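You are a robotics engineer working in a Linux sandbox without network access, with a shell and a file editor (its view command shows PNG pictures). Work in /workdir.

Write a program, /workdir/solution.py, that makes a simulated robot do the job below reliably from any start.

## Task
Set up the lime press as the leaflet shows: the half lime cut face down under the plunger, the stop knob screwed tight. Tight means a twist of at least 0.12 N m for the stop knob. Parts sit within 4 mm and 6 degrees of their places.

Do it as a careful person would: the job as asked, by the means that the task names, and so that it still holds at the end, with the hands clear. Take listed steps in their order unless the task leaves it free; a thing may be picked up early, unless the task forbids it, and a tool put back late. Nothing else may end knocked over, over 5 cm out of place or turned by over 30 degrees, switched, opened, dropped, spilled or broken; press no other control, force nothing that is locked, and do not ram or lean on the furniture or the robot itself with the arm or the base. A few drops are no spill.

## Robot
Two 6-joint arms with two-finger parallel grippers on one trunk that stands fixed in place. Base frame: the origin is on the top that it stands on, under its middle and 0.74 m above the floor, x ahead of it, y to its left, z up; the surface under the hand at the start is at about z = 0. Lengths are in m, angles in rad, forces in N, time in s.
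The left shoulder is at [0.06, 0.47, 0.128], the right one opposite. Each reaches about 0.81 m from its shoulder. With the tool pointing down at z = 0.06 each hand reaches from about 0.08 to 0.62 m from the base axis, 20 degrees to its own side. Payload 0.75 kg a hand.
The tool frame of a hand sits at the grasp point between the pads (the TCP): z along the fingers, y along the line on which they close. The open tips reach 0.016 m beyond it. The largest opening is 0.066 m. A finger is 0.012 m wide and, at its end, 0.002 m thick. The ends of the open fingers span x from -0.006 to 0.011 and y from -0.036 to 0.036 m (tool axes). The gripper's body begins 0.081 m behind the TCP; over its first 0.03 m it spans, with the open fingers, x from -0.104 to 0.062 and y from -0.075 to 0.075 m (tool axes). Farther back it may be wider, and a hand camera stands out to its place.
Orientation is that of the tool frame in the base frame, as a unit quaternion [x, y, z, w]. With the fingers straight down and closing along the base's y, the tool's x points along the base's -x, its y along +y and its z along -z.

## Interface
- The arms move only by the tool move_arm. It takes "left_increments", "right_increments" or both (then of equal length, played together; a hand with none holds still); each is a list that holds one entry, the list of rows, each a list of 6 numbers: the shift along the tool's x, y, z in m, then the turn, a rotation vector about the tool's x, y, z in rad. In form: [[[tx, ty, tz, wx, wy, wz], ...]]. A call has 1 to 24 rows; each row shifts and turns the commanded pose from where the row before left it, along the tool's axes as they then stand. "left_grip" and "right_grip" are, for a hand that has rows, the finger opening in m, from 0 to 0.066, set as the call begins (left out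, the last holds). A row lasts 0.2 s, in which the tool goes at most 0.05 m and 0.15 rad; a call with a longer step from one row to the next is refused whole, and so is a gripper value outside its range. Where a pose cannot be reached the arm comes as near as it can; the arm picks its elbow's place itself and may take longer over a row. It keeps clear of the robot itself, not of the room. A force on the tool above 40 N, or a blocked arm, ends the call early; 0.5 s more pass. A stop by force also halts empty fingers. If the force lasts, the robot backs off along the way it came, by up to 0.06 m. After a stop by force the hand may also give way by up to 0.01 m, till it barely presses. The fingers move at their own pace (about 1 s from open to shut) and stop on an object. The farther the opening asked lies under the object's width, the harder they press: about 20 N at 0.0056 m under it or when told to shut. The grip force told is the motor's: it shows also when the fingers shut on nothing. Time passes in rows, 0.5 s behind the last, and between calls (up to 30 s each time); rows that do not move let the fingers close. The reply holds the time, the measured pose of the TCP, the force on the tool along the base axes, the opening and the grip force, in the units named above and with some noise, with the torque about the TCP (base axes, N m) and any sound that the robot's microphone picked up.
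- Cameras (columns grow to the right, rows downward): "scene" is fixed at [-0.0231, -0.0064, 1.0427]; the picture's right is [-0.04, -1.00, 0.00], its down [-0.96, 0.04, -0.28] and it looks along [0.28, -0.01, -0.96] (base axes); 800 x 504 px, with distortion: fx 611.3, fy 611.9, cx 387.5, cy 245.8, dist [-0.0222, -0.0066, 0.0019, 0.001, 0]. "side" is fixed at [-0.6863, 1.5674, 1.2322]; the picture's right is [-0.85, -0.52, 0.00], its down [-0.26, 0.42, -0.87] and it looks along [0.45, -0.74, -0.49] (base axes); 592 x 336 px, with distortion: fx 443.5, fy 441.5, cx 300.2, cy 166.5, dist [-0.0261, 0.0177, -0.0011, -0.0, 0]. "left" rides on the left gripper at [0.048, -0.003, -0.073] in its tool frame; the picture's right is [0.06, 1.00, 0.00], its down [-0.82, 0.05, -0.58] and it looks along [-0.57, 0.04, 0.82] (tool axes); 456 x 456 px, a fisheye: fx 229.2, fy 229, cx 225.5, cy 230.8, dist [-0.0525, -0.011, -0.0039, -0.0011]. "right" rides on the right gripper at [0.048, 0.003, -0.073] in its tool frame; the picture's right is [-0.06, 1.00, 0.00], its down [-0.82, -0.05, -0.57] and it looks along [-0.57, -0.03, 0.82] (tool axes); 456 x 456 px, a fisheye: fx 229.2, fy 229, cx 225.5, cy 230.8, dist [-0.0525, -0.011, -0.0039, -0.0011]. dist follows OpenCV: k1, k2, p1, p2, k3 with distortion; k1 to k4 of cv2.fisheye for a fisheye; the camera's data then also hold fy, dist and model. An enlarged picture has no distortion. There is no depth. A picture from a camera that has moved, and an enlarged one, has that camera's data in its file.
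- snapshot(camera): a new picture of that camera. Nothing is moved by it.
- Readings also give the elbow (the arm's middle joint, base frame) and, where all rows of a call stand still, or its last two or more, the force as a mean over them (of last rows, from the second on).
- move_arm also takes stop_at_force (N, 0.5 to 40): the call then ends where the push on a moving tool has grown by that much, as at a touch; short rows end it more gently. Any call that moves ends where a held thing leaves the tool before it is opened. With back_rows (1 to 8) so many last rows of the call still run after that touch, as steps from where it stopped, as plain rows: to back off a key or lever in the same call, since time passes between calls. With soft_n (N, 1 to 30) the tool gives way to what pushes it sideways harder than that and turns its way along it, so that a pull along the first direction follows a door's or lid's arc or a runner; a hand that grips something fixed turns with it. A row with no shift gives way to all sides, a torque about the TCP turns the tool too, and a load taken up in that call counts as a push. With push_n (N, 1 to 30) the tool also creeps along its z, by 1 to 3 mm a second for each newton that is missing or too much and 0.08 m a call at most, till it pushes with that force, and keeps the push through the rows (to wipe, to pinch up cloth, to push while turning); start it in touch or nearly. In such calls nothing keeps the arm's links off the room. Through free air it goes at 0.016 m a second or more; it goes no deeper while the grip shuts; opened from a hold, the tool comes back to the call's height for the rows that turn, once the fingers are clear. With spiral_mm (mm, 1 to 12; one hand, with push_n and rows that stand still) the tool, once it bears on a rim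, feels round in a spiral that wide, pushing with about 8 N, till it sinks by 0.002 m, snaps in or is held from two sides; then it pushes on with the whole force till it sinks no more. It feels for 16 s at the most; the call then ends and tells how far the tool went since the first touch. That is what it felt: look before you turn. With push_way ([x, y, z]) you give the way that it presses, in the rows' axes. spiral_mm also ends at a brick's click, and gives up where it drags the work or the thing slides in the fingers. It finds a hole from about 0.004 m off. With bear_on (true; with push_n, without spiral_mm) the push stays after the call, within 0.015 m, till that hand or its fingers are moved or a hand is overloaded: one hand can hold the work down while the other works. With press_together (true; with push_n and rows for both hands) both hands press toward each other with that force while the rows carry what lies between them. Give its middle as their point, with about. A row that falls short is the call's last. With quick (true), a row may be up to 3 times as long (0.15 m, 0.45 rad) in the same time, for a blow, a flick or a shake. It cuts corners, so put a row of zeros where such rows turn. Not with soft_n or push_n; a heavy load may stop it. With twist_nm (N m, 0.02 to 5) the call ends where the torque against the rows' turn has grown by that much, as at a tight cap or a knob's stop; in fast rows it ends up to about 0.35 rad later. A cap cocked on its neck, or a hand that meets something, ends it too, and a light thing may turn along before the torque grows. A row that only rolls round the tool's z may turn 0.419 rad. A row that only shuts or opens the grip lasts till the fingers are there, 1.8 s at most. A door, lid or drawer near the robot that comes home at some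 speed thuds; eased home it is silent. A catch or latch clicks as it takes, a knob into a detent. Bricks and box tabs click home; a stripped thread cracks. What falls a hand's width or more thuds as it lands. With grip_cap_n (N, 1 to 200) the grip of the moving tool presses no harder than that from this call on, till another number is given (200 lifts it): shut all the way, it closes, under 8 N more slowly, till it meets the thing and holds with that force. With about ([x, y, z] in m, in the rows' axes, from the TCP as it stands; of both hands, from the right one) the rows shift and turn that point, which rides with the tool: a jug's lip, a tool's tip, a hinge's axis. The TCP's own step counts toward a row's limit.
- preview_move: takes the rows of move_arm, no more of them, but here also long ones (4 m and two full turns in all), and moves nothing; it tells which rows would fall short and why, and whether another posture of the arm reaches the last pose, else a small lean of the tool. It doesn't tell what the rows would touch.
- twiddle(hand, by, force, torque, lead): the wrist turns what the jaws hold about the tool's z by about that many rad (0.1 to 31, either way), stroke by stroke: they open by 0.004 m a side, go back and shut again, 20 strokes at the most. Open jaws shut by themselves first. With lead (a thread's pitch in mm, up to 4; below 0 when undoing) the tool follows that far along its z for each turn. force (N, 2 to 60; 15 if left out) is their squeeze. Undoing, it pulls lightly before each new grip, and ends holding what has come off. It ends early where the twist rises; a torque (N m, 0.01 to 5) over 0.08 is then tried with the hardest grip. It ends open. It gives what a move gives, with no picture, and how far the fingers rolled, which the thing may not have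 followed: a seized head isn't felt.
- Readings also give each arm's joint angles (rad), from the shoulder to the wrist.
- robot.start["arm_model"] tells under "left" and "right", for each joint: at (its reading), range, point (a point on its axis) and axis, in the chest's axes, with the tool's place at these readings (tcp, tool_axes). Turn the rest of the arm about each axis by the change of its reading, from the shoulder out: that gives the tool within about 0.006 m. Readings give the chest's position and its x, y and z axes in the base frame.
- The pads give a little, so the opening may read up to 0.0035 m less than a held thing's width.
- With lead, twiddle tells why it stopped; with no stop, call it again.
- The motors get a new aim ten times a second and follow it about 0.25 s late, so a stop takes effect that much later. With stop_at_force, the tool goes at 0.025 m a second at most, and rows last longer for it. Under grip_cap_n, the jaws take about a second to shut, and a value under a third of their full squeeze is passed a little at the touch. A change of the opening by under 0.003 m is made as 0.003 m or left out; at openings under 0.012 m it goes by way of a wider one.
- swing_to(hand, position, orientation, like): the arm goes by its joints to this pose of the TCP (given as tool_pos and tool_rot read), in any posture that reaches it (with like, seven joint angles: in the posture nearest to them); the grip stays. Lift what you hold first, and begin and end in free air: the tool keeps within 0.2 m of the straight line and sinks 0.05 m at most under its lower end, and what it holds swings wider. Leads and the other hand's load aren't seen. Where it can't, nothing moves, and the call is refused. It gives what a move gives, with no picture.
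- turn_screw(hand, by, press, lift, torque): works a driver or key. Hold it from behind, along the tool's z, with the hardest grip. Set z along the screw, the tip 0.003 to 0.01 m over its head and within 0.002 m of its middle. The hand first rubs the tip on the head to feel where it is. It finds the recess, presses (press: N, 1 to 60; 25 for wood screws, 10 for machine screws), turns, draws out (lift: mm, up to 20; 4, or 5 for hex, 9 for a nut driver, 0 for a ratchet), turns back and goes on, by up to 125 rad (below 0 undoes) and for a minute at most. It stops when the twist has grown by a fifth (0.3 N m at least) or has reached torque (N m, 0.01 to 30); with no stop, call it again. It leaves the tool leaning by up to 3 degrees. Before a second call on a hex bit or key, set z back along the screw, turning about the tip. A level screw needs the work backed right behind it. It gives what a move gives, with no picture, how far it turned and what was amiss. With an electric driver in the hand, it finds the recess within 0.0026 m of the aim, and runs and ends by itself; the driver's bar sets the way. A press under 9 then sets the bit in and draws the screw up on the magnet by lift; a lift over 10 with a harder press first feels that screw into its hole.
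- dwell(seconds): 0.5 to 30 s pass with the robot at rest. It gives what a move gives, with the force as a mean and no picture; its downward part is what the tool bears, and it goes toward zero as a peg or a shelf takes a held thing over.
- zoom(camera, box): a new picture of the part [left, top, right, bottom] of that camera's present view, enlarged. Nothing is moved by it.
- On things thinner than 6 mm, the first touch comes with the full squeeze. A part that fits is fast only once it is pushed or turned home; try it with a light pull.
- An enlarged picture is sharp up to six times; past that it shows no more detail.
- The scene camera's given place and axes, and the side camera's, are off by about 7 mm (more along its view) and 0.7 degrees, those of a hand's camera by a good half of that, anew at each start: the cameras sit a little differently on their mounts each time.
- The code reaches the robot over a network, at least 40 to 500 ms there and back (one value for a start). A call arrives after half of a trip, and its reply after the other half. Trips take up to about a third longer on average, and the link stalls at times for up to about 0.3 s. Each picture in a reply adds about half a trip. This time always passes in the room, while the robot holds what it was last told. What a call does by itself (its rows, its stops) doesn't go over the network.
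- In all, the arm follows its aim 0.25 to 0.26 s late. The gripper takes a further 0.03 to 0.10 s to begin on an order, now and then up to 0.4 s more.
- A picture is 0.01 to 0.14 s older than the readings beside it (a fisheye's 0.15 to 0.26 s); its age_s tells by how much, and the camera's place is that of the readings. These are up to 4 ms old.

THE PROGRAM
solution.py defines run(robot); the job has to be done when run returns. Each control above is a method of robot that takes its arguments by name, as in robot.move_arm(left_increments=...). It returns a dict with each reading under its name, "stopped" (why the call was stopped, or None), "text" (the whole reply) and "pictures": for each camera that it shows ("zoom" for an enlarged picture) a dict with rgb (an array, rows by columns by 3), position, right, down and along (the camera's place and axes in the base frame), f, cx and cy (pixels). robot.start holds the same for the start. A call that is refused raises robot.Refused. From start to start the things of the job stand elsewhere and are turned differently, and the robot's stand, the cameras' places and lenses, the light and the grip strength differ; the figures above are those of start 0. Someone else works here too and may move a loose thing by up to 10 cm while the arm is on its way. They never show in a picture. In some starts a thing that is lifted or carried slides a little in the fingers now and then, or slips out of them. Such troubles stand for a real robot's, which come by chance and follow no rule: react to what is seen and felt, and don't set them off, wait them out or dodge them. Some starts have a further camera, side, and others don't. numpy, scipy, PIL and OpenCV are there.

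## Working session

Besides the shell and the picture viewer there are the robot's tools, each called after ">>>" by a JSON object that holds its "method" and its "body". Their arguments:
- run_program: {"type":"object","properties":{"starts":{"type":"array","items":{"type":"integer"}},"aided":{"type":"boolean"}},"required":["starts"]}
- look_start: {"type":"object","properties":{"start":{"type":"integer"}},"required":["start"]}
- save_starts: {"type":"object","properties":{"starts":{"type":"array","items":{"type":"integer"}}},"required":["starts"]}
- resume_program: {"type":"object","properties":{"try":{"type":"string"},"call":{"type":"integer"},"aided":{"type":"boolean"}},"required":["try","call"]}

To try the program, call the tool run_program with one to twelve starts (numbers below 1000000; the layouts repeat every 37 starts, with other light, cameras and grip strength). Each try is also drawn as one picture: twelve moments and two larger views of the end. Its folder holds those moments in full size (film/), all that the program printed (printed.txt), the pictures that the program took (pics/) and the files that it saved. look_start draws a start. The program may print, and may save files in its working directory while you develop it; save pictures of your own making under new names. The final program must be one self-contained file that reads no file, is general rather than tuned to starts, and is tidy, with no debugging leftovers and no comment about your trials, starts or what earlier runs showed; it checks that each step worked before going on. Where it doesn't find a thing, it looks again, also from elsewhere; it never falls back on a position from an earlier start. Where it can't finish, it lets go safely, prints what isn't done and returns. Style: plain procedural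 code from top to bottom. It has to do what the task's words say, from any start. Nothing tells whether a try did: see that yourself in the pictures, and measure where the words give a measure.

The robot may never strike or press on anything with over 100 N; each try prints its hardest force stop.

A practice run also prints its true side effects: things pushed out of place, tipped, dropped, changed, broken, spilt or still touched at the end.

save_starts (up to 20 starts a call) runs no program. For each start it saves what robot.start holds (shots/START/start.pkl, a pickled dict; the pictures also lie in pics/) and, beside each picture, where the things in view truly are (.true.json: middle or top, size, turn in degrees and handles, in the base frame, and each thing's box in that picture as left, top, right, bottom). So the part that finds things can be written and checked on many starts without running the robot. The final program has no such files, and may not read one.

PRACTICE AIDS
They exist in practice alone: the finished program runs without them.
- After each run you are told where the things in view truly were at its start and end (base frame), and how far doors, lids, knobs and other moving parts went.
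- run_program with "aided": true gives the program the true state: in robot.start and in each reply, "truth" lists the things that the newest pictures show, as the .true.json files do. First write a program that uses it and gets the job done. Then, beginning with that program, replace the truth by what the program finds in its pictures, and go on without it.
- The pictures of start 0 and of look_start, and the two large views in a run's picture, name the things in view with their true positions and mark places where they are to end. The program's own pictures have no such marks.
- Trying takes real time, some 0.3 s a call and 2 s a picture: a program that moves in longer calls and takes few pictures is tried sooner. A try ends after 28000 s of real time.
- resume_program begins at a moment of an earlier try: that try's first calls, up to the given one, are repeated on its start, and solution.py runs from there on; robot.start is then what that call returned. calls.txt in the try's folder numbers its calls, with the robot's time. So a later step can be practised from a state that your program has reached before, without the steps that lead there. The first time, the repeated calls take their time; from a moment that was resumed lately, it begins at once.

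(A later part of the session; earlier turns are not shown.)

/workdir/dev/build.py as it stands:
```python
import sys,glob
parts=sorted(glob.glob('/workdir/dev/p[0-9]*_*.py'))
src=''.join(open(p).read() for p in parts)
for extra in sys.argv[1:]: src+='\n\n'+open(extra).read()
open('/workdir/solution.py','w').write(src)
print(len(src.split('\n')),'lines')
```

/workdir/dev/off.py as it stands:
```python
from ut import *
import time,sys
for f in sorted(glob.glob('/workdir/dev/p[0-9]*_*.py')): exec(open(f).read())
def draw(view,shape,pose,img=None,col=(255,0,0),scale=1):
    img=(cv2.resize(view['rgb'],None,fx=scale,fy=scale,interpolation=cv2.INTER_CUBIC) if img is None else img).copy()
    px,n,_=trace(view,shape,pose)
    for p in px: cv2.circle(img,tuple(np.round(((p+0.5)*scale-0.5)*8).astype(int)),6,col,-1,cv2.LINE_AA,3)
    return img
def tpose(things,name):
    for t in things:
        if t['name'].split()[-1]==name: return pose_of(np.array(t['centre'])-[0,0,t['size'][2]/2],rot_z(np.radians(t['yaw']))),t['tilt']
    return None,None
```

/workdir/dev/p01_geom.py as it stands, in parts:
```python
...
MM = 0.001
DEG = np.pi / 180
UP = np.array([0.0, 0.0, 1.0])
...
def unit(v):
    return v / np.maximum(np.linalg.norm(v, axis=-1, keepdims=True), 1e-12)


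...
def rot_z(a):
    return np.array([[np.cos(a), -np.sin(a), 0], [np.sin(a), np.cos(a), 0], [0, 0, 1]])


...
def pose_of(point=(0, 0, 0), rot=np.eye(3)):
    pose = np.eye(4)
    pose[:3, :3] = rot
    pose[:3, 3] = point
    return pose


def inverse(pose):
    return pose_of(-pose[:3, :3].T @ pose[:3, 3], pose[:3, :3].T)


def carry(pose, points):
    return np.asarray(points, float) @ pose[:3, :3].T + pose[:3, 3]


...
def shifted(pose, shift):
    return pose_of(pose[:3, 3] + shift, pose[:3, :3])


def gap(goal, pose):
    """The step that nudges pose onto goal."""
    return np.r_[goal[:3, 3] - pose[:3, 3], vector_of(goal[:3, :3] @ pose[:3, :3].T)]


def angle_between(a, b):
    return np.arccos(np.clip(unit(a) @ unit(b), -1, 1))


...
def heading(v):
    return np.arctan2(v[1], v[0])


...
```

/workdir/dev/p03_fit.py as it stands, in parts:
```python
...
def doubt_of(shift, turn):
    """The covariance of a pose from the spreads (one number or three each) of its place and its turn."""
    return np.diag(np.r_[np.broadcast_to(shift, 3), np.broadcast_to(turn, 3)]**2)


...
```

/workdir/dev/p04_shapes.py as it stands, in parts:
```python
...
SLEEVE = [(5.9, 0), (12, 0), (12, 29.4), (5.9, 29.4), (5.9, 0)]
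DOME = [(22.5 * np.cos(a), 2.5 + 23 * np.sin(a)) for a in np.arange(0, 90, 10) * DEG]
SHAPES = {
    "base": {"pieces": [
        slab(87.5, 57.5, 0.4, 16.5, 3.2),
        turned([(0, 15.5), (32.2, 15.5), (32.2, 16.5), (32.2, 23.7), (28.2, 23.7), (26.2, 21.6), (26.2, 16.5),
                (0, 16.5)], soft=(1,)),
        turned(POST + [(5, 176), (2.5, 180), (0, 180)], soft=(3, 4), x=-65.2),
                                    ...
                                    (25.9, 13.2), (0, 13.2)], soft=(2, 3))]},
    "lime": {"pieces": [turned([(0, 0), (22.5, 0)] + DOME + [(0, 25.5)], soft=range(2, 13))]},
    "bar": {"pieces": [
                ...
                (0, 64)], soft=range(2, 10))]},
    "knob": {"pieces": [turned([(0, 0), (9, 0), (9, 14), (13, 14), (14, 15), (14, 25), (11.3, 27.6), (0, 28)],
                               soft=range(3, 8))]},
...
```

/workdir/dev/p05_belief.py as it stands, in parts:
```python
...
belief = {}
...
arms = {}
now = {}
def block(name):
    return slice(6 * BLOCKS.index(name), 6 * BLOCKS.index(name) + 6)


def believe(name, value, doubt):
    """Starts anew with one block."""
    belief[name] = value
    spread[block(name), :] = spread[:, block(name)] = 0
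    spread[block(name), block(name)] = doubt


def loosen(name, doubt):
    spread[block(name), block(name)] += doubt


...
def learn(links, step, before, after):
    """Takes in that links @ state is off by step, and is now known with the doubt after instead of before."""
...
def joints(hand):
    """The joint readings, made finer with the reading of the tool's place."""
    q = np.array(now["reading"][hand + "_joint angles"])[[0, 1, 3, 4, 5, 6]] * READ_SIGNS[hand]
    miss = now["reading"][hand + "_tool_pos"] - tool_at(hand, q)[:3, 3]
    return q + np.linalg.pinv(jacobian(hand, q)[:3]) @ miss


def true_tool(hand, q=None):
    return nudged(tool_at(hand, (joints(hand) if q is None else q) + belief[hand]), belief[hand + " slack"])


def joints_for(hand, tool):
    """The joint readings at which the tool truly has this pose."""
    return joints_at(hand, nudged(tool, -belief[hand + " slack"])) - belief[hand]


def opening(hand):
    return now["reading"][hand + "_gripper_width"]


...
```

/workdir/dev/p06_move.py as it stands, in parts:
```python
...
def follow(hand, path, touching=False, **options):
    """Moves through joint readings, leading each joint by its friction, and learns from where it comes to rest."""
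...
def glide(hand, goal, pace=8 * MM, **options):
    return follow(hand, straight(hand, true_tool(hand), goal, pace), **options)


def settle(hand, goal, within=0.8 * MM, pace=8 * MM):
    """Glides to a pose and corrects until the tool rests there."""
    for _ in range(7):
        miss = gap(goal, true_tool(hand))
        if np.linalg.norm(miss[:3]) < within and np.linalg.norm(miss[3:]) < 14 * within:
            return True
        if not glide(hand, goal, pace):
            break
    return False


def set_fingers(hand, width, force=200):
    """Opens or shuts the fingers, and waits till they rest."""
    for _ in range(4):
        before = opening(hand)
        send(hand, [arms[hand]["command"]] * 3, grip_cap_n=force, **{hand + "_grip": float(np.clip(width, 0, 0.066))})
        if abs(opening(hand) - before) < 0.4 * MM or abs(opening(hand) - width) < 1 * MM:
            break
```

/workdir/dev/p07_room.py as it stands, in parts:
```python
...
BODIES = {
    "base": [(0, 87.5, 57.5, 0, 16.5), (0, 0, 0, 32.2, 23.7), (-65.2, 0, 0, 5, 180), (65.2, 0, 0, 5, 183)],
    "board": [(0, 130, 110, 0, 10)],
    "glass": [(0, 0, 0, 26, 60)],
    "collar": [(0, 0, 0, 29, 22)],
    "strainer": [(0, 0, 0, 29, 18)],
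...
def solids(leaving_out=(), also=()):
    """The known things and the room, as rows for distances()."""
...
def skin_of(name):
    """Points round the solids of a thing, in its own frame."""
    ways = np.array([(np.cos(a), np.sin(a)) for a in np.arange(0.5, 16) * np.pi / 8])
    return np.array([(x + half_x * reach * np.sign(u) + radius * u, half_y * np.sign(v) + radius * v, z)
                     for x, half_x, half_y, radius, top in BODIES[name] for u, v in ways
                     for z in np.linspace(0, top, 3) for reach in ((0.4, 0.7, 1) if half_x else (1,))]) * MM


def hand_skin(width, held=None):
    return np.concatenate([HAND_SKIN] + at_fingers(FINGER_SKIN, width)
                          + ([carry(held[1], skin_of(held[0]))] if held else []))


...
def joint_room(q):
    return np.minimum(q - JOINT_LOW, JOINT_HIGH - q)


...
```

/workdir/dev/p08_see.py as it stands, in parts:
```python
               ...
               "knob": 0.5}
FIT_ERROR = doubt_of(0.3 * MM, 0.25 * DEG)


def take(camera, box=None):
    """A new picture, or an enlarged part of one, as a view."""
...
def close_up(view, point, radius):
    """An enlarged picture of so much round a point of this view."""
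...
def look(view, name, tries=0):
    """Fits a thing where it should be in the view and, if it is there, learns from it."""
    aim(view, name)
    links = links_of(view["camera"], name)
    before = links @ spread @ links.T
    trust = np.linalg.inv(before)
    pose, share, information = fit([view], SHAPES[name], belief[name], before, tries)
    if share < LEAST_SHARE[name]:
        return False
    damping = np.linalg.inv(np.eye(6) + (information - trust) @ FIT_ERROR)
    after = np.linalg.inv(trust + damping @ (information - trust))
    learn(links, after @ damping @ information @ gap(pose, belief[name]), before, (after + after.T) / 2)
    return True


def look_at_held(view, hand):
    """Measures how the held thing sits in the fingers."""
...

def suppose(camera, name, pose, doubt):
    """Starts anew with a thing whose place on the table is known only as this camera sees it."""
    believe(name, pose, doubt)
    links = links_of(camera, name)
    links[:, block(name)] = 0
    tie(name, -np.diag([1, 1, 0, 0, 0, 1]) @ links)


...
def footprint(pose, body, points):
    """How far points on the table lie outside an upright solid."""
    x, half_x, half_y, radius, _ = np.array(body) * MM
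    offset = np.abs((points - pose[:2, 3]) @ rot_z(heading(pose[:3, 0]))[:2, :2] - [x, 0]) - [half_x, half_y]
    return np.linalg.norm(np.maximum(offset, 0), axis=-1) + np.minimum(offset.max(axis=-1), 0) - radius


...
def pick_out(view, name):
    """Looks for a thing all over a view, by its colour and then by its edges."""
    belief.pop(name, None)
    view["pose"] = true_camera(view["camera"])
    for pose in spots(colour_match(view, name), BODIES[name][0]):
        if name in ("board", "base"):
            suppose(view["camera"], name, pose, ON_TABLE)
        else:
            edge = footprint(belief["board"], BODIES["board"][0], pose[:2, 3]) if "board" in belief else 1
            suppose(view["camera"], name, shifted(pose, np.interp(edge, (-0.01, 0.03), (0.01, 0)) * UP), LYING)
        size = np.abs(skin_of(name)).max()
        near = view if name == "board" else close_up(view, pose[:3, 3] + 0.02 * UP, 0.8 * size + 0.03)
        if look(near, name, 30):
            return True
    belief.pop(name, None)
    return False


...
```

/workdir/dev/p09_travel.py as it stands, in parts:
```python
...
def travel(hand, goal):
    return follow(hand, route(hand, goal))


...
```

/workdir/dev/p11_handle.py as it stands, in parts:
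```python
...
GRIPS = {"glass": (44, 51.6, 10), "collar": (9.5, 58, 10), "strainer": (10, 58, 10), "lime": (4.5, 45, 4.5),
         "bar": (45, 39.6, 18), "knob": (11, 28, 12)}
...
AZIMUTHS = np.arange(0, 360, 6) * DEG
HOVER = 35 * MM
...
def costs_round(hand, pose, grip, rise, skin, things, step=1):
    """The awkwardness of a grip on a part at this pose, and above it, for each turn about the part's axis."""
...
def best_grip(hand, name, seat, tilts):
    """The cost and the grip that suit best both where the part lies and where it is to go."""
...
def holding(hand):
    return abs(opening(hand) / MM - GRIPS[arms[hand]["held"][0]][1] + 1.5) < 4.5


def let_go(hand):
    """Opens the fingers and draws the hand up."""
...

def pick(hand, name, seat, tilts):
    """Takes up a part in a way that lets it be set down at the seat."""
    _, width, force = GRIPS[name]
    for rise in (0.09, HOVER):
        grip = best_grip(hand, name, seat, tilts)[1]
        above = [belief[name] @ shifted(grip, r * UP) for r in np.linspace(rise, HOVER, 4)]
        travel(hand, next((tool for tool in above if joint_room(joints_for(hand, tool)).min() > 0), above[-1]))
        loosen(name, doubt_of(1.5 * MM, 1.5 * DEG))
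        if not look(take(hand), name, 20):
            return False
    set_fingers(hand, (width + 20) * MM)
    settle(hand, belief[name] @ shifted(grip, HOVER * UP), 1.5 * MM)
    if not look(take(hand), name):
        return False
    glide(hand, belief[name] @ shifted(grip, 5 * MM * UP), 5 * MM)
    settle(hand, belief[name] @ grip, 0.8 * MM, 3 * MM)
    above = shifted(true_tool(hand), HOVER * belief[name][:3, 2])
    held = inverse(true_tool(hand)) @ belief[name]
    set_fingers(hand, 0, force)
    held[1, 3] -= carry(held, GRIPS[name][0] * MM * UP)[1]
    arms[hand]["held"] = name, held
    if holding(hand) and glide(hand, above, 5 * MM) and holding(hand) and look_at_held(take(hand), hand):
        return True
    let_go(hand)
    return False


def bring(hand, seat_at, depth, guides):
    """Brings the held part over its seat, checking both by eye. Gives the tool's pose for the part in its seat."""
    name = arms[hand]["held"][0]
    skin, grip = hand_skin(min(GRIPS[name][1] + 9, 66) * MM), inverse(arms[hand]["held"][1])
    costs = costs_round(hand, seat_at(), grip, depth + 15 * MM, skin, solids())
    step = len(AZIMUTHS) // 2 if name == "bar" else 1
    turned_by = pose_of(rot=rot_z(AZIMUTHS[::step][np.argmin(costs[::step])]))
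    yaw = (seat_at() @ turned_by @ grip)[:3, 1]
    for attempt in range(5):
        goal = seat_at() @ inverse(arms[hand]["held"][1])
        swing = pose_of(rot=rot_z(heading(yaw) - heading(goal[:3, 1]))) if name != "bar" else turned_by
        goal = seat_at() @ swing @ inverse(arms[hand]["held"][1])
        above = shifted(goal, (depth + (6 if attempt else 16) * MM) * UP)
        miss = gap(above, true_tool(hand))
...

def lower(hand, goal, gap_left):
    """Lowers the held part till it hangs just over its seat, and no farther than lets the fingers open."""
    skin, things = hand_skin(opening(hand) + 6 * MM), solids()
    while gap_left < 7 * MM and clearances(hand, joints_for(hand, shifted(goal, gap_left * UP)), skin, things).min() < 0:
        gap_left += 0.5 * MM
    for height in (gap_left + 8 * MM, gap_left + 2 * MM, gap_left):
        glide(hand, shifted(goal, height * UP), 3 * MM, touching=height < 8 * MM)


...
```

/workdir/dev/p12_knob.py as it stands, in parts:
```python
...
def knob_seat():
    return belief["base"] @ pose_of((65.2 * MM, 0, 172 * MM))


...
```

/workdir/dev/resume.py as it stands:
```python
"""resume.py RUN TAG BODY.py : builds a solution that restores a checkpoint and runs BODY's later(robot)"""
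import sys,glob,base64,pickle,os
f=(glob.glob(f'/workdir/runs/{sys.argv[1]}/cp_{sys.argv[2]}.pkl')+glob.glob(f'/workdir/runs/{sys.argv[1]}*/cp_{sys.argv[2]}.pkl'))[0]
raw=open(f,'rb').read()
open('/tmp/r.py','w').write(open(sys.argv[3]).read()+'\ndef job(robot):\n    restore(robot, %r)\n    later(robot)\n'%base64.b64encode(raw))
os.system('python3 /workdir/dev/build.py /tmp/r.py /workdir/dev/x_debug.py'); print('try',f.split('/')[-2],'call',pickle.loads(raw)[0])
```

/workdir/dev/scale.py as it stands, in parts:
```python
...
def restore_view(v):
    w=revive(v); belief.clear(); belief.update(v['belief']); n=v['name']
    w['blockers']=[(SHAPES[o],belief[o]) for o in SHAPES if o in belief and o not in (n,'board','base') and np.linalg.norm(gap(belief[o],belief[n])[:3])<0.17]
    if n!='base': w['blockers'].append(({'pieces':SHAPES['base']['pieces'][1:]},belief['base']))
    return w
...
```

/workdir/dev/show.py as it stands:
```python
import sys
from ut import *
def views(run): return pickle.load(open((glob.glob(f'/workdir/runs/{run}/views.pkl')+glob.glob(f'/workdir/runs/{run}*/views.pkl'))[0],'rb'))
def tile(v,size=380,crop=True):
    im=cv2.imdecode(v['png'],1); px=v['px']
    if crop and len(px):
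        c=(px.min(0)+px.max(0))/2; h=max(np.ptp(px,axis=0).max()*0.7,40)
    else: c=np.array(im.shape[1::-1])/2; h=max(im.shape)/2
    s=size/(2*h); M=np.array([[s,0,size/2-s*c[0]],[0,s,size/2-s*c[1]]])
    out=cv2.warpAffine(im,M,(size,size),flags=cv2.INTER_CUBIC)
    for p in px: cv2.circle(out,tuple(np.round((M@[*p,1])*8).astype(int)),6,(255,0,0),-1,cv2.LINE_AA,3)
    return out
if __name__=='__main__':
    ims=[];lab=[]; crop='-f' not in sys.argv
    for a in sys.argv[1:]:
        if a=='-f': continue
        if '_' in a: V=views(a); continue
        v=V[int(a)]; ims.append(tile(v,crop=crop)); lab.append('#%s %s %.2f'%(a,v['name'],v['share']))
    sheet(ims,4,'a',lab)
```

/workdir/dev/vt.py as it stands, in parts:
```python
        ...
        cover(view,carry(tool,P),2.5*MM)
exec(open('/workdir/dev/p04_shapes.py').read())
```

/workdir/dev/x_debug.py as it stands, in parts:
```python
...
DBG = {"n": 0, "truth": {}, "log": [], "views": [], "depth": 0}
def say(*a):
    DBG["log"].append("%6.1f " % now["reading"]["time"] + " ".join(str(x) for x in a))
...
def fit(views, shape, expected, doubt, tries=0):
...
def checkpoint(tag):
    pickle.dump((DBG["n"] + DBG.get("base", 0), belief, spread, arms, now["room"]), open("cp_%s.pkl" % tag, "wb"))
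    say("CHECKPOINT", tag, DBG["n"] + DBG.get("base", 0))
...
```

View /workdir/pics/a.png

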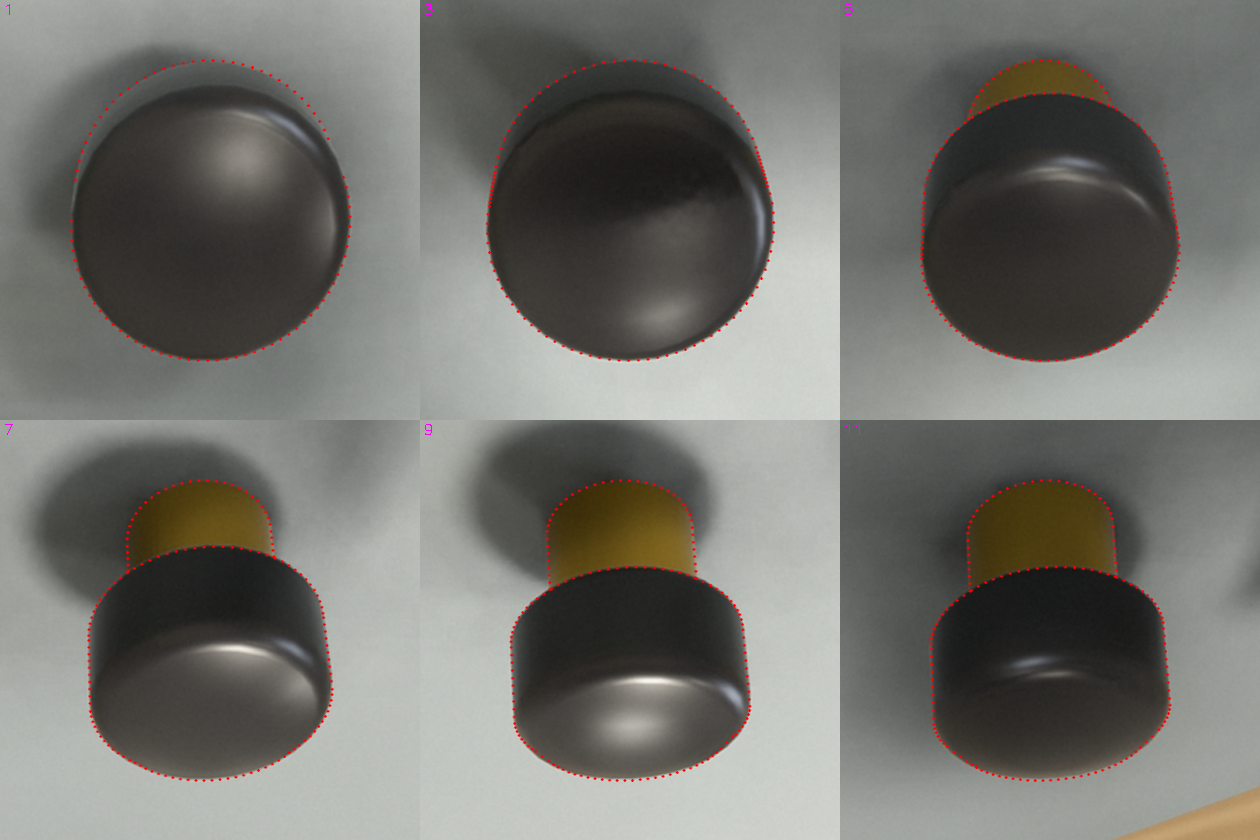

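```bash
cd /workdir/dev; cat > k1.py <<'E'
from scale import *
V=views('016_start4')
for k in (1,3,5,7,9,11):
    v=V[k]; w=restore_view(v); out=''
    for tl in (0.05,4):
        pose,share,_=fit([w],SHAPES['knob'],v['found'],doubt_of(8*MM,tl*DEG))
        out+=' | share %.2f z %.1f tilt %.1f'%(share,pose[2,3]/MM,angle_between(pose[:3,2],UP)/DEG)
    print(k,'dist %.0f'%(np.linalg.norm(pose[:3,3]-v['pose'][:3,3])/MM),out)
E
python3 k1.py
```

```text
1 dist 167  | share 0.77 z 7.9 tilt 0.1 | share 0.81 z 8.0 tilt 1.5
3 dist 151  | share 0.91 z 8.7 tilt 0.0 | share 0.92 z 8.7 tilt 1.2
5 dist 149  | share 0.87 z 9.3 tilt 0.1 | share 0.87 z 9.3 tilt 0.3
7 dist 136  | share 0.85 z 9.3 tilt 0.0 | share 0.87 z 9.3 tilt 0.5
9 dist 130  | share 0.82 z 9.6 tilt 0.1 | share 0.84 z 9.6 tilt 0.5
11 dist 129  | share 0.82 z 9.2 tilt 0.2 | share 0.83 z 9.2 tilt 0.2
```

```bash
cd /workdir/dev; python3 - <<'E'
s=open('p04_shapes.py').read()
s=s.replace("(13, 14), (14, 15), (14, 25), (11.3, 27.6), (0, 28)]","(12.9, 14), (13.87, 15), (13.87, 25), (11.2, 27.5), (0, 27.9)]")
s=s.replace("DOME = [(22.5 * np.cos(a), 2.5 + 23 * np.sin(a))","DOME = [(22.3 * np.cos(a), 2.5 + 22.8 * np.sin(a))").replace("[(0, 0), (22.5, 0)] + DOME + [(0, 25.5)]","[(0, 0), (22.3, 0)] + DOME + [(0, 25.3)]")
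open('p04_shapes.py','w').write(s)

s=open('p08_see.py').read()
s=s.replace('FIT_ERROR = doubt_of(0.3 * MM, 0.25 * DEG)\n','')
s=s.replace('''    damping = np.linalg.inv(np.eye(6) + (information - trust) @ FIT_ERROR)
''','''    sight = np.r_[pose[:3, 3] - view["pose"][:3, 3], 0, 0, 0] * (0.003 if name in ("base", "board") else 0.012)
    error = doubt_of(0.3 * MM, 0.25 * DEG) + np.outer(sight, sight)
    damping = np.linalg.inv(np.eye(6) + (information - trust) @ error)
''')
s=s.replace('''def suppose(''','''def rest_on_top(name):
    """Takes in that a loose part rests on the board or the table, and flat unless it is at the board's edge."""
    pose = belief[name]
    downhill = -unit(UP - pose[:3, 2] * pose[2, 2])
    lowest = min((carry(pose, piece["at"] + z * UP) + r * downhill
                  for piece in SHAPES[name]["pieces"] for r, z in piece.get("corners", ())), key=lambda point: point[2])
    edge = footprint(belief["board"], BODIES["board"][0], pose[:2, 3])
    level = 10 * MM * (edge < -5 * MM or edge < 5 * MM < lowest[2])
    links = np.zeros((3, len(spread)))
    if level or footprint(belief["board"], BODIES["board"][0], carry(pose, skin_of(name))[:, :2]).min() > 3 * MM:
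        links[:, block(name)] = np.eye(6)[2:5]
        miss, error = np.r_[level - pose[2, 3], np.cross(pose[:3, 2], UP)[:2]], np.array([0.2 * MM, 0.2 * DEG, 0.2 * DEG])
    else:
        links[0, block(name)] = np.r_[UP, np.cross(lowest - pose[:3, 3], UP)]
        links, miss, error = links[:1], np.array([-lowest[2]]), np.array([0.5 * MM])
    if abs(miss[0]) < 12 * MM and pose[2, 2] > (0.95 if len(miss) > 1 else 0.8):
        before = links @ spread @ links.T
        after = np.linalg.inv(np.linalg.inv(before) + np.diag(error**-2))
        learn(links, after @ (miss / error**2), before, after)


def suppose(''')
s=s.replace('''        if look(near, name, 30):
            return True
''','''        if look(near, name, 30):
            if name in GRIPS and "board" in belief:
                rest_on_top(name)
            return True
''')
open('p08_see.py','w').write(s)

s=open('p11_handle.py').read()
old=s[s.index('def pick(hand'):s.index('def lower(hand')]
new='''def pick(hand, name, seat, tilts):
    """Takes up a part in a way that lets it be set down at the seat."""
    _, width, force = GRIPS[name]
    set_fingers(hand, (width + 20) * MM)
    for rise, play in ((0.09, 5 * MM), (HOVER, 2 * MM)):
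        cost, grip = best_grip(hand, name, seat, tilts)
        if cost > (60 if rise == HOVER else 1e5):
            print("No room to take the", name)
            return False
        above = [belief[name] @ shifted(grip, r * UP) for r in np.linspace(rise, HOVER, 4)]
        travel(hand, next(tool for tool in above if joint_room(joints_for(hand, tool)).min() >= 0))
        loosen("board", doubt_of((1 * MM, 1 * MM, 0), (0, 0, 0.3 * DEG)))
        loosen(name, doubt_of((play, play, 0.1 * play), 3 * play))
        view = take(hand)
        look(view, "board")
        if not look(view, name, 20):
            return False
        if width < 50:
            look(close_up(view, carry(belief[name], 15 * MM * UP), 0.04), name)
        rest_on_top(name)
    settle(hand, belief[name] @ shifted(grip, HOVER * UP), 1.5 * MM)
    glide(hand, belief[name] @ shifted(grip, 6 * MM * UP), 5 * MM)
    settle(hand, belief[name] @ grip, 1 * MM, 3)
    above = shifted(true_tool(hand), HOVER * belief[name][:3, 2])
    held = inverse(true_tool(hand)) @ belief[name]
    set_fingers(hand, 0, force)
    held[1, 3] -= carry(held, GRIPS[name][0] * MM * UP)[1]
    arms[hand]["held"] = name, held
    if holding(hand) and glide(hand, above, 5 * MM) and check_hold(hand, take(hand)):
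        return True
    let_go(hand)
    return False


def check_hold(hand, view, guides=()):
    """Measures the held part, and with it the things it is to be set on."""
    name = arms[hand]["held"][0]
    if not (holding(hand) and look_at_held(view, hand)):
        return False
    seen = [guide for guide in guides if look(view, guide, 12)]
    if name in ("lime", "knob"):
        near = close_up(view, carry(belief[name], 5 * MM * UP), 0.033)
        look_at_held(near, hand)
        if seen:
            look(near, seen[-1])
    return holding(hand)


def bring(hand, seat_at, depth, guides):
    """Brings the held part over its seat, checking both by eye. Gives the tool's pose for the part in its seat."""
    name = arms[hand]["held"][0]
    skin, grip = hand_skin(min(GRIPS[name][1] + 9, 66) * MM), inverse(arms[hand]["held"][1])
    step = len(AZIMUTHS) // 2 if name == "bar" else 1
    costs = costs_round(hand, seat_at(), grip, depth + 15 * MM, skin, solids(), step)
    turn = AZIMUTHS[::step][np.argmin(costs)]
    facing = heading((seat_at() @ pose_of(rot=rot_z(turn)) @ grip)[:3, 1])
    for attempt in range(5):
        grip = inverse(arms[hand]["held"][1])
        if name != "bar":
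            turn = facing - heading((seat_at() @ grip)[:3, 1])
        goal = seat_at() @ pose_of(rot=rot_z(turn)) @ grip
        above = shifted(goal, (depth + (6 if attempt else 16) * MM) * UP)
        miss = gap(above, true_tool(hand))
        if attempt > 1 and np.linalg.norm(miss[:3]) < 1.5 * MM and np.linalg.norm(miss[3:]) < 1.5 * DEG:
            break
        if costs.min() > 1e5 or attempt == 0 and not travel(hand, above):
            return None
        settle(hand, above, (1 if attempt else 3) * MM)
        if not check_hold(hand, take(hand), guides):
            return None
    return goal


'''
s=s.replace(old,new); open('p11_handle.py','w').write(s)

s=open('p06_move.py').read()
s=s.replace('''def settle(hand, goal, within=0.8 * MM, pace=8 * MM):''','''def settle(hand, goal, within, tries=6):''').replace("for _ in range(7):\n        miss = gap(goal","for _ in range(tries):\n        miss = gap(goal").replace("if not glide(hand, goal, pace):","if not glide(hand, goal, 5 * MM):")
open('p06_move.py','w').write(s)
E
cat > y.py <<'E'
def later(robot):
    hand="right"
    believe("knob", pose_of(belief["knob"][:3,3]*[1,1,0]+0.01*UP), doubt_of((3*MM,3*MM,0.1*MM),0.05*DEG))
    print(pick(hand, "knob", knob_seat(), [0]))
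    goal = bring(hand, knob_seat, 28 * MM, ["bar","base"])
    settle(hand, shifted(goal, 13*MM*UP), 0.6*MM, 10)
    check_hold(hand, take(hand), ["base"])
    now["goal"]=goal; arms[hand]["goal"]=goal
    checkpoint("screw")
    for h in (11.5,10,9,8):
        glide(hand, shifted(goal, h*MM*UP), 1*MM, touching=True)
        check_hold(hand, take(hand), ["base"])
    for k in range(4):
        r=robot.twiddle(hand=hand, by=20, force=15, torque=0.15, lead=1.0); now["reading"]=r
        print(r["text"][:200], r["stopped"]); say(r["text"])
        v=take(hand); say("knob", DBG["truth"]["knob"], DBG["truth"]["base"]["centre"],DBG["truth"]["base"]["yaw"], true_tool(hand)[:3,3]/MM)
        if r["stopped"]: break
E
python3 resume.py 015_start4 knob y.py
```

```text
1371 lines
try 015_start4 call 180
```

>>> {"method": "resume_program", "body": {"try": "015_start4", "call": 180, "aided": true}}

```text
start 4: the program ran to its end; ended at 450 s after 44 calls; force stops 0; side effects: press knob is still touched; picture: runs/017_start4/film.png
truly, at the start (base frame, m): lime press base middle [0.206, -0.048, 0.092], turned 21.0 degrees; juice glass middle [0.371, -0.179, 0.035], turned 64.0 degrees; drip collar middle [0.193, -0.325, 0.021], turned -162.0 degrees; pip strainer middle [0.259, -0.522, 0.009], turned 178.0 degrees; half lime middle [0.341, -0.417, 0.023], turned -91.0 degrees; plunger bar middle [0.449, -0.4, 0.036], turned -106.0 degrees; stop knob middle [0.318, -0.329, 0.024], turned -112.0 degrees; press board middle [0.3, -0.339, 0.005], turned -87.0 degrees
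truly, at the end (base frame, m): lime press base middle [0.206, -0.048, 0.092], turned 21.0 degrees; juice glass middle [0.207, -0.048, 0.048], turned 158.0 degrees; drip collar middle [0.207, -0.047, 0.082], turned 159.0 degrees; pip strainer middle [0.207, -0.046, 0.095], turned -107.0 degrees; half lime middle [0.206, -0.046, 0.112], turned 14.0 degrees; plunger bar middle [0.206, -0.048, 0.157], turned -159.0 degrees; stop knob middle [0.267, -0.025, 0.191], turned -13.0 degrees; lime press leaflet middle [0.556, 0.018, 0.133], turned -91.0 degrees; press board middle [0.3, -0.339, 0.005], turned -87.0 degrees
True
time: 450.2
left_tool_pos: [0.2991, 0.4288, 0.3815]
left_tool_rot: [0.135, 0.985, -0.013, 0.107]
left_force: [1.4, -0.3, -0.2]
left_ft_torque: [-0.02, 0.0, 0.03]
left_gripper_width: 0.0661
left_grippe the arm has no room for the strokes
```

```bash
cd /workdir/runs/017_start4; cut -c1-330 debug.txt | grep -vE "^(left_|chest)" | sed -n '1,200p' | grep -vE "glide" | cut -c1-250 | tail -62
```

```text
 380.8 c20 look_at_held right True tip in part [ 0.9 -0.3 13.8] tilt 0.6 roll 0.2 
 380.8 #9 c20 fit right bar share 0.83 n 109 step [-0.8 -1.6 -0.7] [-0.   0.2  0.3] | vs truth [-2.4 -2.  -1.1] tilt 0.4/0.0
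 380.8 #10 c20 fit right base share 0.85 n 113 step [ 0.  -2.2  0.1] [-0.4  0.   0. ] | vs truth [-1.9 -1.4 -0.4] tilt 0.4/0.0
 380.8 #11 c21 fit right knob share 0.92 n 69 step [-0.2 -0.   0.5] [-0.6  0.5  0. ] | vs truth [-1.5  0.4 -0.9] tilt 0.4/1.0
 380.8 c21 look_at_held right True tip in part [ 0.9 -0.4 13.3] tilt 0.7 roll 0.7 
 380.8 #12 c21 fit right base share 0.92 n 104 step [ 0.2  0.  -0.6] [-0.1 -0.1 -0. ] | vs truth [-2.   0.2 -1.1] tilt 0.1/0.0
 384.5 c23 settle right True miss [-0.7  0.3 -0.2] [-0.2  0.1 -0. ] at [266.5 -24.6 234.6] F [-6.2, -11.4, -6.1] 
 384.5 #13 c24 fit right knob share 0.95 n 30 step [ 0.3  0.  -0.5] [ 0.5 -0.7 -0. ] | vs truth [-1.4  0.4 -1.3] tilt 1.0/0.0
 384.5 c24 look_at_held right True tip in part [ 0.8 -0.3 13.8] tilt 0.8 roll 0.5 
 384.5 #14 c24 fit right bar share 0.87 n 104 step [-0.2  0.2 -0.2] [-0.  0.  0.] | vs truth [-2.3 -0.1 -0.7] tilt 0.3/0.0
 384.5 #15 c24 fit right base share 0.89 n 106 step [-0.1 -0.3  0.1] [-0.  0. -0.] | vs truth [-2.  -0.1 -0.5] tilt 0.0/0.0
 384.5 #16 c25 fit right knob share 0.92 n 69 step [-0.3  0.1  0.7] [-0.4  0.6  0. ] | vs truth [-1.4  0.5 -0.6] tilt 0.3/0.0
 384.5 c25 look_at_held right True tip in part [ 0.9 -0.5 13.2] tilt 0.7 roll 0.7 
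 384.5 #17 c25 fit right base share 0.93 n 98 step [ 0.1  0.2 -0.1] [-0.  -0.1  0. ] | vs truth [-2.   0.4 -0.6] tilt 0.1/0.0
 384.5 c25 bring right   (3s)
 389.8 c28 settle right True miss [-0.2 -0.2  0.4] [ 0.1 -0.   0.2] at [266.  -24.1 212.7] F [5.6, 12.9, 3.5] 
 389.8 #18 c29 fit right knob share 0.85 n 31 step [-0.1 -0.2 -0.3] [ 0.3 -0.3 -0. ] | vs truth [-2.2  0.6 -0.8] tilt 0.4/0.0
 389.8 c29 look_at_held right True tip in part [ 1.2 -0.3 13.5] tilt 0.6 roll 0.4 
 389.8 #19 c29 fit right base share 0.96 n 93 step [-0.3 -0.4  0. ] [-0.  0. -0.] | vs truth [-2.2 -0.3 -0.5] tilt 0.0/0.0
 389.8 #20 c30 fit right knob share 0.90 n 69 step [-0.   0.2  0.3] [-0.5  0.6  0. ] | vs truth [-1.9  1.2 -0.5] tilt 0.4/0.0
 389.8 c30 look_at_held right True tip in part [ 1.  -0.5 13.2] tilt 0.8 roll 0.7 
 389.8 #21 c30 fit right base share 0.92 n 88 step [ 0.2  0.2 -0.3] [ 0.  -0.1  0. ] | vs truth [-1.9  0.3 -0.8] tilt 0.1/0.0
 389.8 CHECKPOINT screw 210
 392.2 #22 c32 fit right knob share 0.89 n 31 step [ 0.  -0.2 -0.3] [ 0.4 -0.4 -0. ] | vs truth [-1.3  0.2 -1. ] tilt 0.6/0.0
 392.2 c32 look_at_held right True tip in part [ 1.2 -0.3 13.5] tilt 0.5 roll 0.5 
 392.2 #23 c32 fit right base share 0.97 n 91 step [-0.1 -0.2  0.1] [-0.  0.  0.] | vs truth [-2.1 -0.1 -0.4] tilt 0.0/0.0
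 392.2 #24 c33 fit right knob share 0.91 n 69 step [0.  0.1 0.3] [-0.5  0.2  0. ] | vs truth [-1.1  0.6 -0.7] tilt 0.1/0.0
 392.2 c33 look_at_held right True tip in part [ 0.9 -0.4 13.2] tilt 0.9 roll 0.9 
 392.2 #25 c33 fit right base share 0.95 n 88 step [ 0.2  0.2 -0. ] [-0. -0.  0.] | vs truth [-1.8  0.4 -0.5] tilt 0.0/0.0
 394.7 #26 c35 fit right knob share 0.87 n 32 step [-0.  -0.2 -0.3] [ 0.3 -0.3 -0. ] | vs truth [-1.5 -0.1 -0.7] tilt 0.4/0.0
 394.7 c35 look_at_held right True tip in part [ 1.2 -0.3 13.5] tilt 0.7 roll 0.7 
 394.7 #27 c35 fit right base share 0.95 n 93 step [-0.1 -0.1  0. ] [-0.  0. -0.] | vs truth [-2.   0.  -0.5] tilt 0.0/0.0
 394.7 #28 c36 fit right knob share 0.90 n 69 step [0.1 0.1 0.3] [-0.6  0.3  0. ] | vs truth [-1.4  0.2 -0.4] tilt 0.2/0.0
 394.7 c36 look_at_held right True tip in part [ 1.  -0.4 13.2] tilt 1.2 roll 1.1 
 394.7 #29 c36 fit right base share 0.95 n 87 step [ 0.1  0.1 -0.1] [-0. -0.  0.] | vs truth [-1.9  0.2 -0.6] tilt 0.0/0.0
 397.2 #30 c38 fit right knob share 0.88 n 32 step [-0.  -0.2 -0.3] [ 0.2 -0.3 -0. ] | vs truth [-1.3  0.4 -1.1] tilt 0.5/0.0
 397.2 c38 look_at_held right True tip in part [ 1.2 -0.2 13.5] tilt 1.0 roll 1.0 
 397.2 #31 c38 fit right base share 0.96 n 94 step [-0. -0.  0.] [-0.  0. -0.] | vs truth [-2.   0.  -0.5] tilt 0.0/0.0
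 397.2 #32 c39 fit right knob share 0.89 n 69 step [0.1 0.2 0.3] [-0.5  0.2  0. ] | vs truth [-1.2  0.7 -0.8] tilt 0.4/0.0
 397.2 c39 look_at_held right True tip in part [ 1.  -0.4 13.2] tilt 1.4 roll 1.4 
 397.2 #33 c39 fit right base share 0.95 n 87 step [0.1 0.2 0. ] [ 0. -0.  0.] | vs truth [-1.9  0.2 -0.5] tilt 0.0/0.0
 399.9 #34 c41 fit right knob share 0.88 n 32 step [ 0.1 -0.1 -0.3] [ 0.4 -0.6 -0. ] | vs truth [-1.3  0.5 -1.4] tilt 0.9/0.0
 399.9 c41 look_at_held right True tip in part [ 1.2 -0.2 13.5] tilt 1.3 roll 1.2 
 399.9 #35 c41 fit right base share 0.96 n 94 step [-0. -0.  0.] [-0.  0. -0.] | vs truth [-2.   0.  -0.5] tilt 0.0/0.0
 399.9 #36 c42 fit right knob share 0.90 n 69 step [-0.   0.1  0.3] [-0.6  0.6  0. ] | vs truth [-1.2  0.7 -0.1] tilt 0.6/0.0
 399.9 c42 look_at_held right True tip in part [ 1.  -0.4 13.2] tilt 1.6 roll 1.5 
 399.9 #37 c42 fit right base share 0.93 n 87 step [0.2 0.1 0.1] [-0. -0.  0.] | vs truth [-1.8  0.2 -0.4] tilt 0.0/0.0
 399.9 STOPPED twiddle the arm has no room for the strokes
 399.9 TEXT twiddle {'fingers rolled': 5.166, 'strokes': 7} time: 450.2
 450.2 time: 450.2
right_tool_pos: [0.2644, -0.0285, 0.1998]
right_tool_rot: [0.662, 0.748, -0.02, -0.042]
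right_force: [2.1, 3.5, 0.0]
right_ft_torque: [-0.06, -0.21, 0.01]
right_gripper_width: 0.0258
right_gripper_force: 14.4
right_joint angles: [1.1, 0.48, 0.0, 0.983, 0.093, 1.695, 2.559]
right_elbow: [0.1472, -0.2989, 0.367]
fingers rolled: 5.166
strokes: 7
stopped: the arm has no room for the strokes
 450.2 knob {'name': 'stop knob', 'centre': [0.267, -0.025, 0.191], 'size': [0.028, 0.028, 0.028], 'yaw': -13.0, 'tilt': 0, 'foot_top_z': [0.177, 0.205]} [0.206, -0.048, 0.092] 21.0 [263.9 -24.2 199.3]
```

```bash
cd /workdir/runs/017_start4; head -24 debug.txt | cut -c1-150; grep glide debug.txt | tail -4 | cut -c1-150; cd /workdir/dev;  python3 - <<'E'
from show import *
V=views('017_start4'); last=None
for k,v in enumerate(V):
    t=v['truth'].get('knob')
    if t and t['centre']!=last: last=t['centre']; print(k,v['reading']['time'],t['centre'],t['yaw'],t['tilt'],v['reading']['right_joint angles'][-1],v['reading'].get("right joints allow a turn about the tool's z of"))
E
```

```text
 347.3 c1 set_fingers right  48.0 -> 49.0 F 0.0 
 347.3 c1 best_grip right knob  cost 1.07 tilt 0 az -12 
 353.8 c2 travel right True miss [-4.4 -1.6 -1.7] [-0.1  0.6 -0.3] at [ 324.9 -330.   127.7] F [6.2, 3.5, 0.5] 
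 353.8 #0 c3 fit right board share 0.98 n 148 step [-0.9  1.2 -0.9] [ 0.1  0.1 -0.1] | vs truth [ 0.7 -1.1 -0.9] tilt 0.2/0.0
 353.8 #1 c3 fit right knob share 0.89 n 24 step [-1.2  1.6 -0.1] [-0. -0.  0.] | vs truth [ 1.4 -1.  -0.1] tilt 0.0/0.0
 353.8 #2 c4 fit right knob share 0.85 n 87 step [ 0.6  0.3 -0.6] [-0.3 -0.1 -0. ] | vs truth [ 2.1 -0.9 -0.6] tilt 0.3/0.0
 353.8 c4 best_grip right knob  cost 1.06 tilt 0 az -12 
 357.5 c5 travel right True miss [-1.4 -0.3 -1.4] [ 0.2 -0.  -0.2] at [ 321.3 -329.6   72.4] F [0.6, -0.5, 3.4] 
 357.5 #3 c6 fit right board share 0.99 n 107 step [ 0.   0.4 -0.1] [ 0.  0. -0.] | vs truth [ 1.5 -1.4 -0.1] tilt 0.0/0.0
 357.5 #4 c6 fit right knob share 0.80 n 30 step [ 0.1  0.2 -0.2] [-0.  0.  0.] | vs truth [ 2.1 -0.7 -0.2] tilt 0.0/0.0
 357.5 #5 c7 fit right knob share 0.85 n 89 step [ 0.6  0.1 -0.6] [-0.1  0.1  0. ] | vs truth [ 2.7 -0.6 -0.6] tilt 0.1/0.0
 359.1 c8 glide right True miss [-0.8 -0.3  0.5] [-0.1  0.2  0.1] at [ 321.2 -329.3   70.5] F [1.6, 0.3, 2.8] 
 359.1 c8 settle right True miss [-0.8 -0.3  0.5] [-0.1  0.2  0.1] at [ 321.2 -329.3   70.5] F [1.6, 0.3, 2.8] 
 361.1 c9 glide right True miss [ 1.1 -0.8  0.1] [-0.1 -0.2 -0.3] at [ 319.4 -328.8   41.9] F [1.0, 0.2, 3.0] 
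 362.3 c10 glide right True miss [-0.8  1.6 -0.1] [-0.  0. -0.] at [ 321.2 -331.2   36.1] F [0.5, 1.1, 4.1] 
 363.3 c11 glide right True miss [0.3 1.2 0.3] [ 0.1 -0.2  0.2] at [ 320.1 -330.8   35.7] F [-3.3, -1.9, 0.9] 
 364.3 c12 glide right True miss [-1.2 -1.8 -1.4] [0.1 0.2 0.2] at [ 321.6 -327.8   37.4] F [-2.8, -1.5, -0.4] 
 364.3 c12 settle right False miss [-1.2 -1.8 -1.4] [0.1 0.2 0.2] at [ 321.6 -327.8   37.4] F [-2.8, -1.5, -0.4] 
 368.2 c14 set_fingers right  0.0 -> 26.6 F 10.8 
 370.4 c15 glide right True miss [-1.3 -1.4 -0.3] [-0.1  0.2 -0. ] at [ 322.9 -326.4   72.7] F [1.0, 0.9, -6.1] 
 370.4 #6 c16 fit right knob share 0.95 n 31 step [-0.1  0.  -0.9] [-0.2 -0.8 -0. ] | vs truth [ 2.9 -0.1 -0.6] tilt 1.0/0.0
 370.4 c16 look_at_held right True tip in part [ 1.2 -0.3 13.3] tilt 0.7 roll -0.0 
 370.4 #7 c17 fit right knob share 0.97 n 69 step [0.  0.1 0. ] [-0.2  1.  -0. ] | vs truth [ 3.1  0.  -0.6] tilt 0.3/0.0
 370.4 c17 look_at_held right True tip in part [ 0.9 -0.4 13.3] tilt 0.5 roll 0.4 
 392.2 c31 glide right True miss [-0.1  0.3 -0.9] [-0.3  0.1 -0.3] at [265.9 -24.6 212.6] F [7.8, 13.7, 3.6] 
 394.7 c34 glide right True miss [ 0.2  0.6 -0.7] [-0.3  0.1 -0.3] at [265.6 -24.9 210.9] F [-1.2, -3.4, -0.6] 
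 397.2 c37 glide right True miss [-0.   0.1 -1.3] [-0.4  0.2 -0.4] at [265.8 -24.4 210.4] F [0.8, 1.5, 1.9] 
 399.9 c40 glide right True miss [-0.   0.1 -2. ] [-0.4  0.2 -0.4] at [265.8 -24.4 210.1] F [-0.1, -0.2, 0.8] 
0 353.8 [0.318, -0.329, 0.024] -112.0 0 0.796 [2.269, -3.84]
6 370.4 [0.319, -0.326, 0.059] -112.0 0 0.82 [2.094, -3.84]
8 380.8 [0.265, -0.024, 0.229] -79.0 1 0.874 [2.094, -3.84]
13 384.5 [0.267, -0.025, 0.221] -79.0 0 0.866 [2.094, -3.84]
18 389.8 [0.267, -0.025, 0.199] -79.0 0 0.871 [2.094, -3.84]
22 392.2 [0.266, -0.025, 0.199] -78.0 0 0.862 [2.094, -3.84]
26 394.7 [0.266, -0.025, 0.197] -78.0 0 0.862 [2.094, -3.84]
36 399.9 [0.266, -0.025, 0.196] -78.0 0 0.862 [2.094, -3.84]
```

```bash
cd /workdir/dev; cat > y.py <<'E'
def rep(tag,hand="right"):
    r=now["reading"]; take(hand); k=DBG["truth"]["knob"]; b=DBG["truth"]["base"]
    say("REP",tag,"knob",k["centre"],k["yaw"],k["tilt"],"base",b["centre"][:2],b["yaw"],"tool",true_tool(hand)[:3,3]/MM,"q5 %.2f w %.1f"%(joints(hand)[5],opening(hand)/MM),"F",r[hand+"_force"],"T",r[hand+"_ft_torque"],r.get("fingers rolled"),r.get("strokes"),r["stopped"])
def later(robot):
    hand="right"; goal=arms[hand]["goal"]
    glide(hand, shifted(goal, 9.5*MM*UP), 1*MM, touching=True); rep("down")
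    for by in (1,1,3,6,6,10):
        now["reading"]=robot.twiddle(hand=hand, by=by, force=15, torque=0.15, lead=1.0); rep(by)
E
python3 resume.py 017_start4 screw y.py
```

```text
1362 lines
try 017_start4 call 210
```

>>> {"method": "resume_program", "body": {"try": "017_start4", "call": 210, "aided": true}}

```text
start 4: the program ran to its end; ended at 476 s after 14 calls; force stops 0; side effects: none; picture: runs/018_start4/film.png
truly, at the start (base frame, m): lime press base middle [0.206, -0.048, 0.092], turned 21.0 degrees; juice glass middle [0.371, -0.179, 0.035], turned 64.0 degrees; drip collar middle [0.193, -0.325, 0.021], turned -162.0 degrees; pip strainer middle [0.259, -0.522, 0.009], turned 178.0 degrees; half lime middle [0.341, -0.417, 0.023], turned -91.0 degrees; plunger bar middle [0.449, -0.4, 0.036], turned -106.0 degrees; stop knob middle [0.318, -0.329, 0.024], turned -112.0 degrees; press board middle [0.3, -0.339, 0.005], turned -87.0 degrees
truly, at the end (base frame, m): lime press base middle [0.206, -0.048, 0.092], turned 21.0 degrees; juice glass middle [0.207, -0.048, 0.048], turned 158.0 degrees; drip collar middle [0.207, -0.047, 0.082], turned 159.0 degrees; pip strainer middle [0.207, -0.046, 0.095], turned -107.0 degrees; half lime middle [0.206, -0.046, 0.112], turned 14.0 degrees; plunger bar middle [0.206, -0.048, 0.157], turned -159.0 degrees; stop knob middle [0.267, -0.025, 0.192], turned 30.0 degrees; lime press leaflet middle [0.556, 0.018, 0.133], turned -91.0 degrees; press board middle [0.3, -0.339, 0.005], turned -87.0 degrees
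```

```bash
cd /workdir/runs/018_start4; grep REP debug.txt; head -3 /workdir/runs/017_start4/calls.txt; tail -2 /workdir/runs/017_start4/calls.txt
```

```text
 392.3 REP down knob [0.267, -0.025, 0.197] -79.0 0 base [0.206, -0.048] 21.0 tool [266.2 -24.5 210.3] q5 0.87 w 26.6 F [6.6, 13.8, 2.7] T [-0.13, 0.07, -0.02] None None None
 398.9 REP 1 knob [0.267, -0.024, 0.192] -135.0 0 base [0.206, -0.048] 21.0 tool [266.1 -25.  210.5] q5 1.86 w 41.4 F [4.2, 7.6, 0.9] T [-0.1, 0.11, 0.02] 0.995 1 None
 422.3 REP 1 knob [0.267, -0.024, 0.192] 170.0 0 base [0.206, -0.048] 21.0 tool [264.8 -24.  198.5] q5 2.29 w 41.4 F [0.9, 2.4, 1.4] T [-0.2, 0.05, 0.04] 0.995 3 None
 466.5 REP 3 knob [0.267, -0.025, 0.192] 30.0 0 base [0.206, -0.048] 21.0 tool [265.  -24.8 231. ] q5 3.06 w 66.1 F [-0.4, 0.4, -1.1] T [0.1, 0.0, 0.02] 2.443 2 the force on the tool changed by as much as was asked; the commanded pose is now the measured one
 470.9 REP 6 knob [0.267, -0.025, 0.192] 30.0 0 base [0.206, -0.048] 21.0 tool [264.8 -25.4 231.7] q5 3.06 w 0.0 F [-1.2, -3.0, -2.5] T [0.14, -0.09, -0.01] 0.0 0 the jaws are shut, and hold nothing
 473.2 REP 6 knob [0.267, -0.025, 0.192] 30.0 0 base [0.206, -0.048] 21.0 tool [264.8 -25.3 232.1] q5 3.06 w 0.0 F [-0.4, -2.2, -2.5] T [0.1, -0.11, -0.03] 0.0 0 the jaws are shut, and hold nothing
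 475.4 REP 10 knob [0.267, -0.025, 0.192] 30.0 0 base [0.206, -0.048] 21.0 tool [264.8 -25.4 232.3] q5 3.06 w 0.0 F [-0.7, -1.9, -2.2] T [0.08, -0.12, -0.04] 0.0 0 the jaws are shut, and hold nothing
1 1.4 s move_arm
2 3.5 s move_arm
3 4.3 s swing_to
223 450.2 s twiddle
224 450.3 s snapshot
```

```bash
cd /workdir/dev; cat > y.py <<'E'
def rep(tag,hand="right"):
    r=now["reading"]; take(hand); k=DBG["truth"]["knob"]; b=DBG["truth"]["base"]
    say("REP",tag,"knob",k["centre"],k["yaw"],k["tilt"],"base",b["centre"][:2],b["yaw"],"tool",true_tool(hand)[:3,3]/MM,"q5 %.2f lag %.3f w %.1f"%(joints(hand)[5],arms[hand]["command"][5]-joints(hand)[5],opening(hand)/MM),"T",r[hand+"_ft_torque"][2],(r["stopped"] or "")[:30])
def roll(hand,to,**o):
    q=joints(hand); p=q.copy(); p[5]=to
    return follow(hand,list(np.linspace(q,p,int(abs(to-q[5])/0.14)+2)[1:]),touching=True,**o)
def later(robot):
    hand="right"; goal=arms[hand]["goal"]
    glide(hand, shifted(goal, 9.5*MM*UP), 1*MM, touching=True); rep("down")
    for a in (0.7,0.5,0.8,1.2,2.2):
        roll(hand,a); rep("roll")
    set_fingers(hand,0.038); rep("open")
    for k in range(12):
        roll(hand,-2.3)
        z=DBG["truth"]["knob"]["centre"][2]-0.014
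        settle(hand,pose_of([*goal[:2,3],z+0.026],true_tool(hand)[:3,:3]),0.8*MM)
        set_fingers(hand,0,10); rep("shut")
        ok=roll(hand,2.3,twist_nm=0.15); rep("turned")
        if not ok: break
        set_fingers(hand,0.038)
    checkpoint("tight")
    for k in range(6):
        roll(hand,joints(hand)[5]+0.05); rep("more")
    set_fingers(hand,0.038); rep("open")
E
python3 resume.py 017_start4 screw y.py
```

```text
1378 lines
try 017_start4 call 210
```

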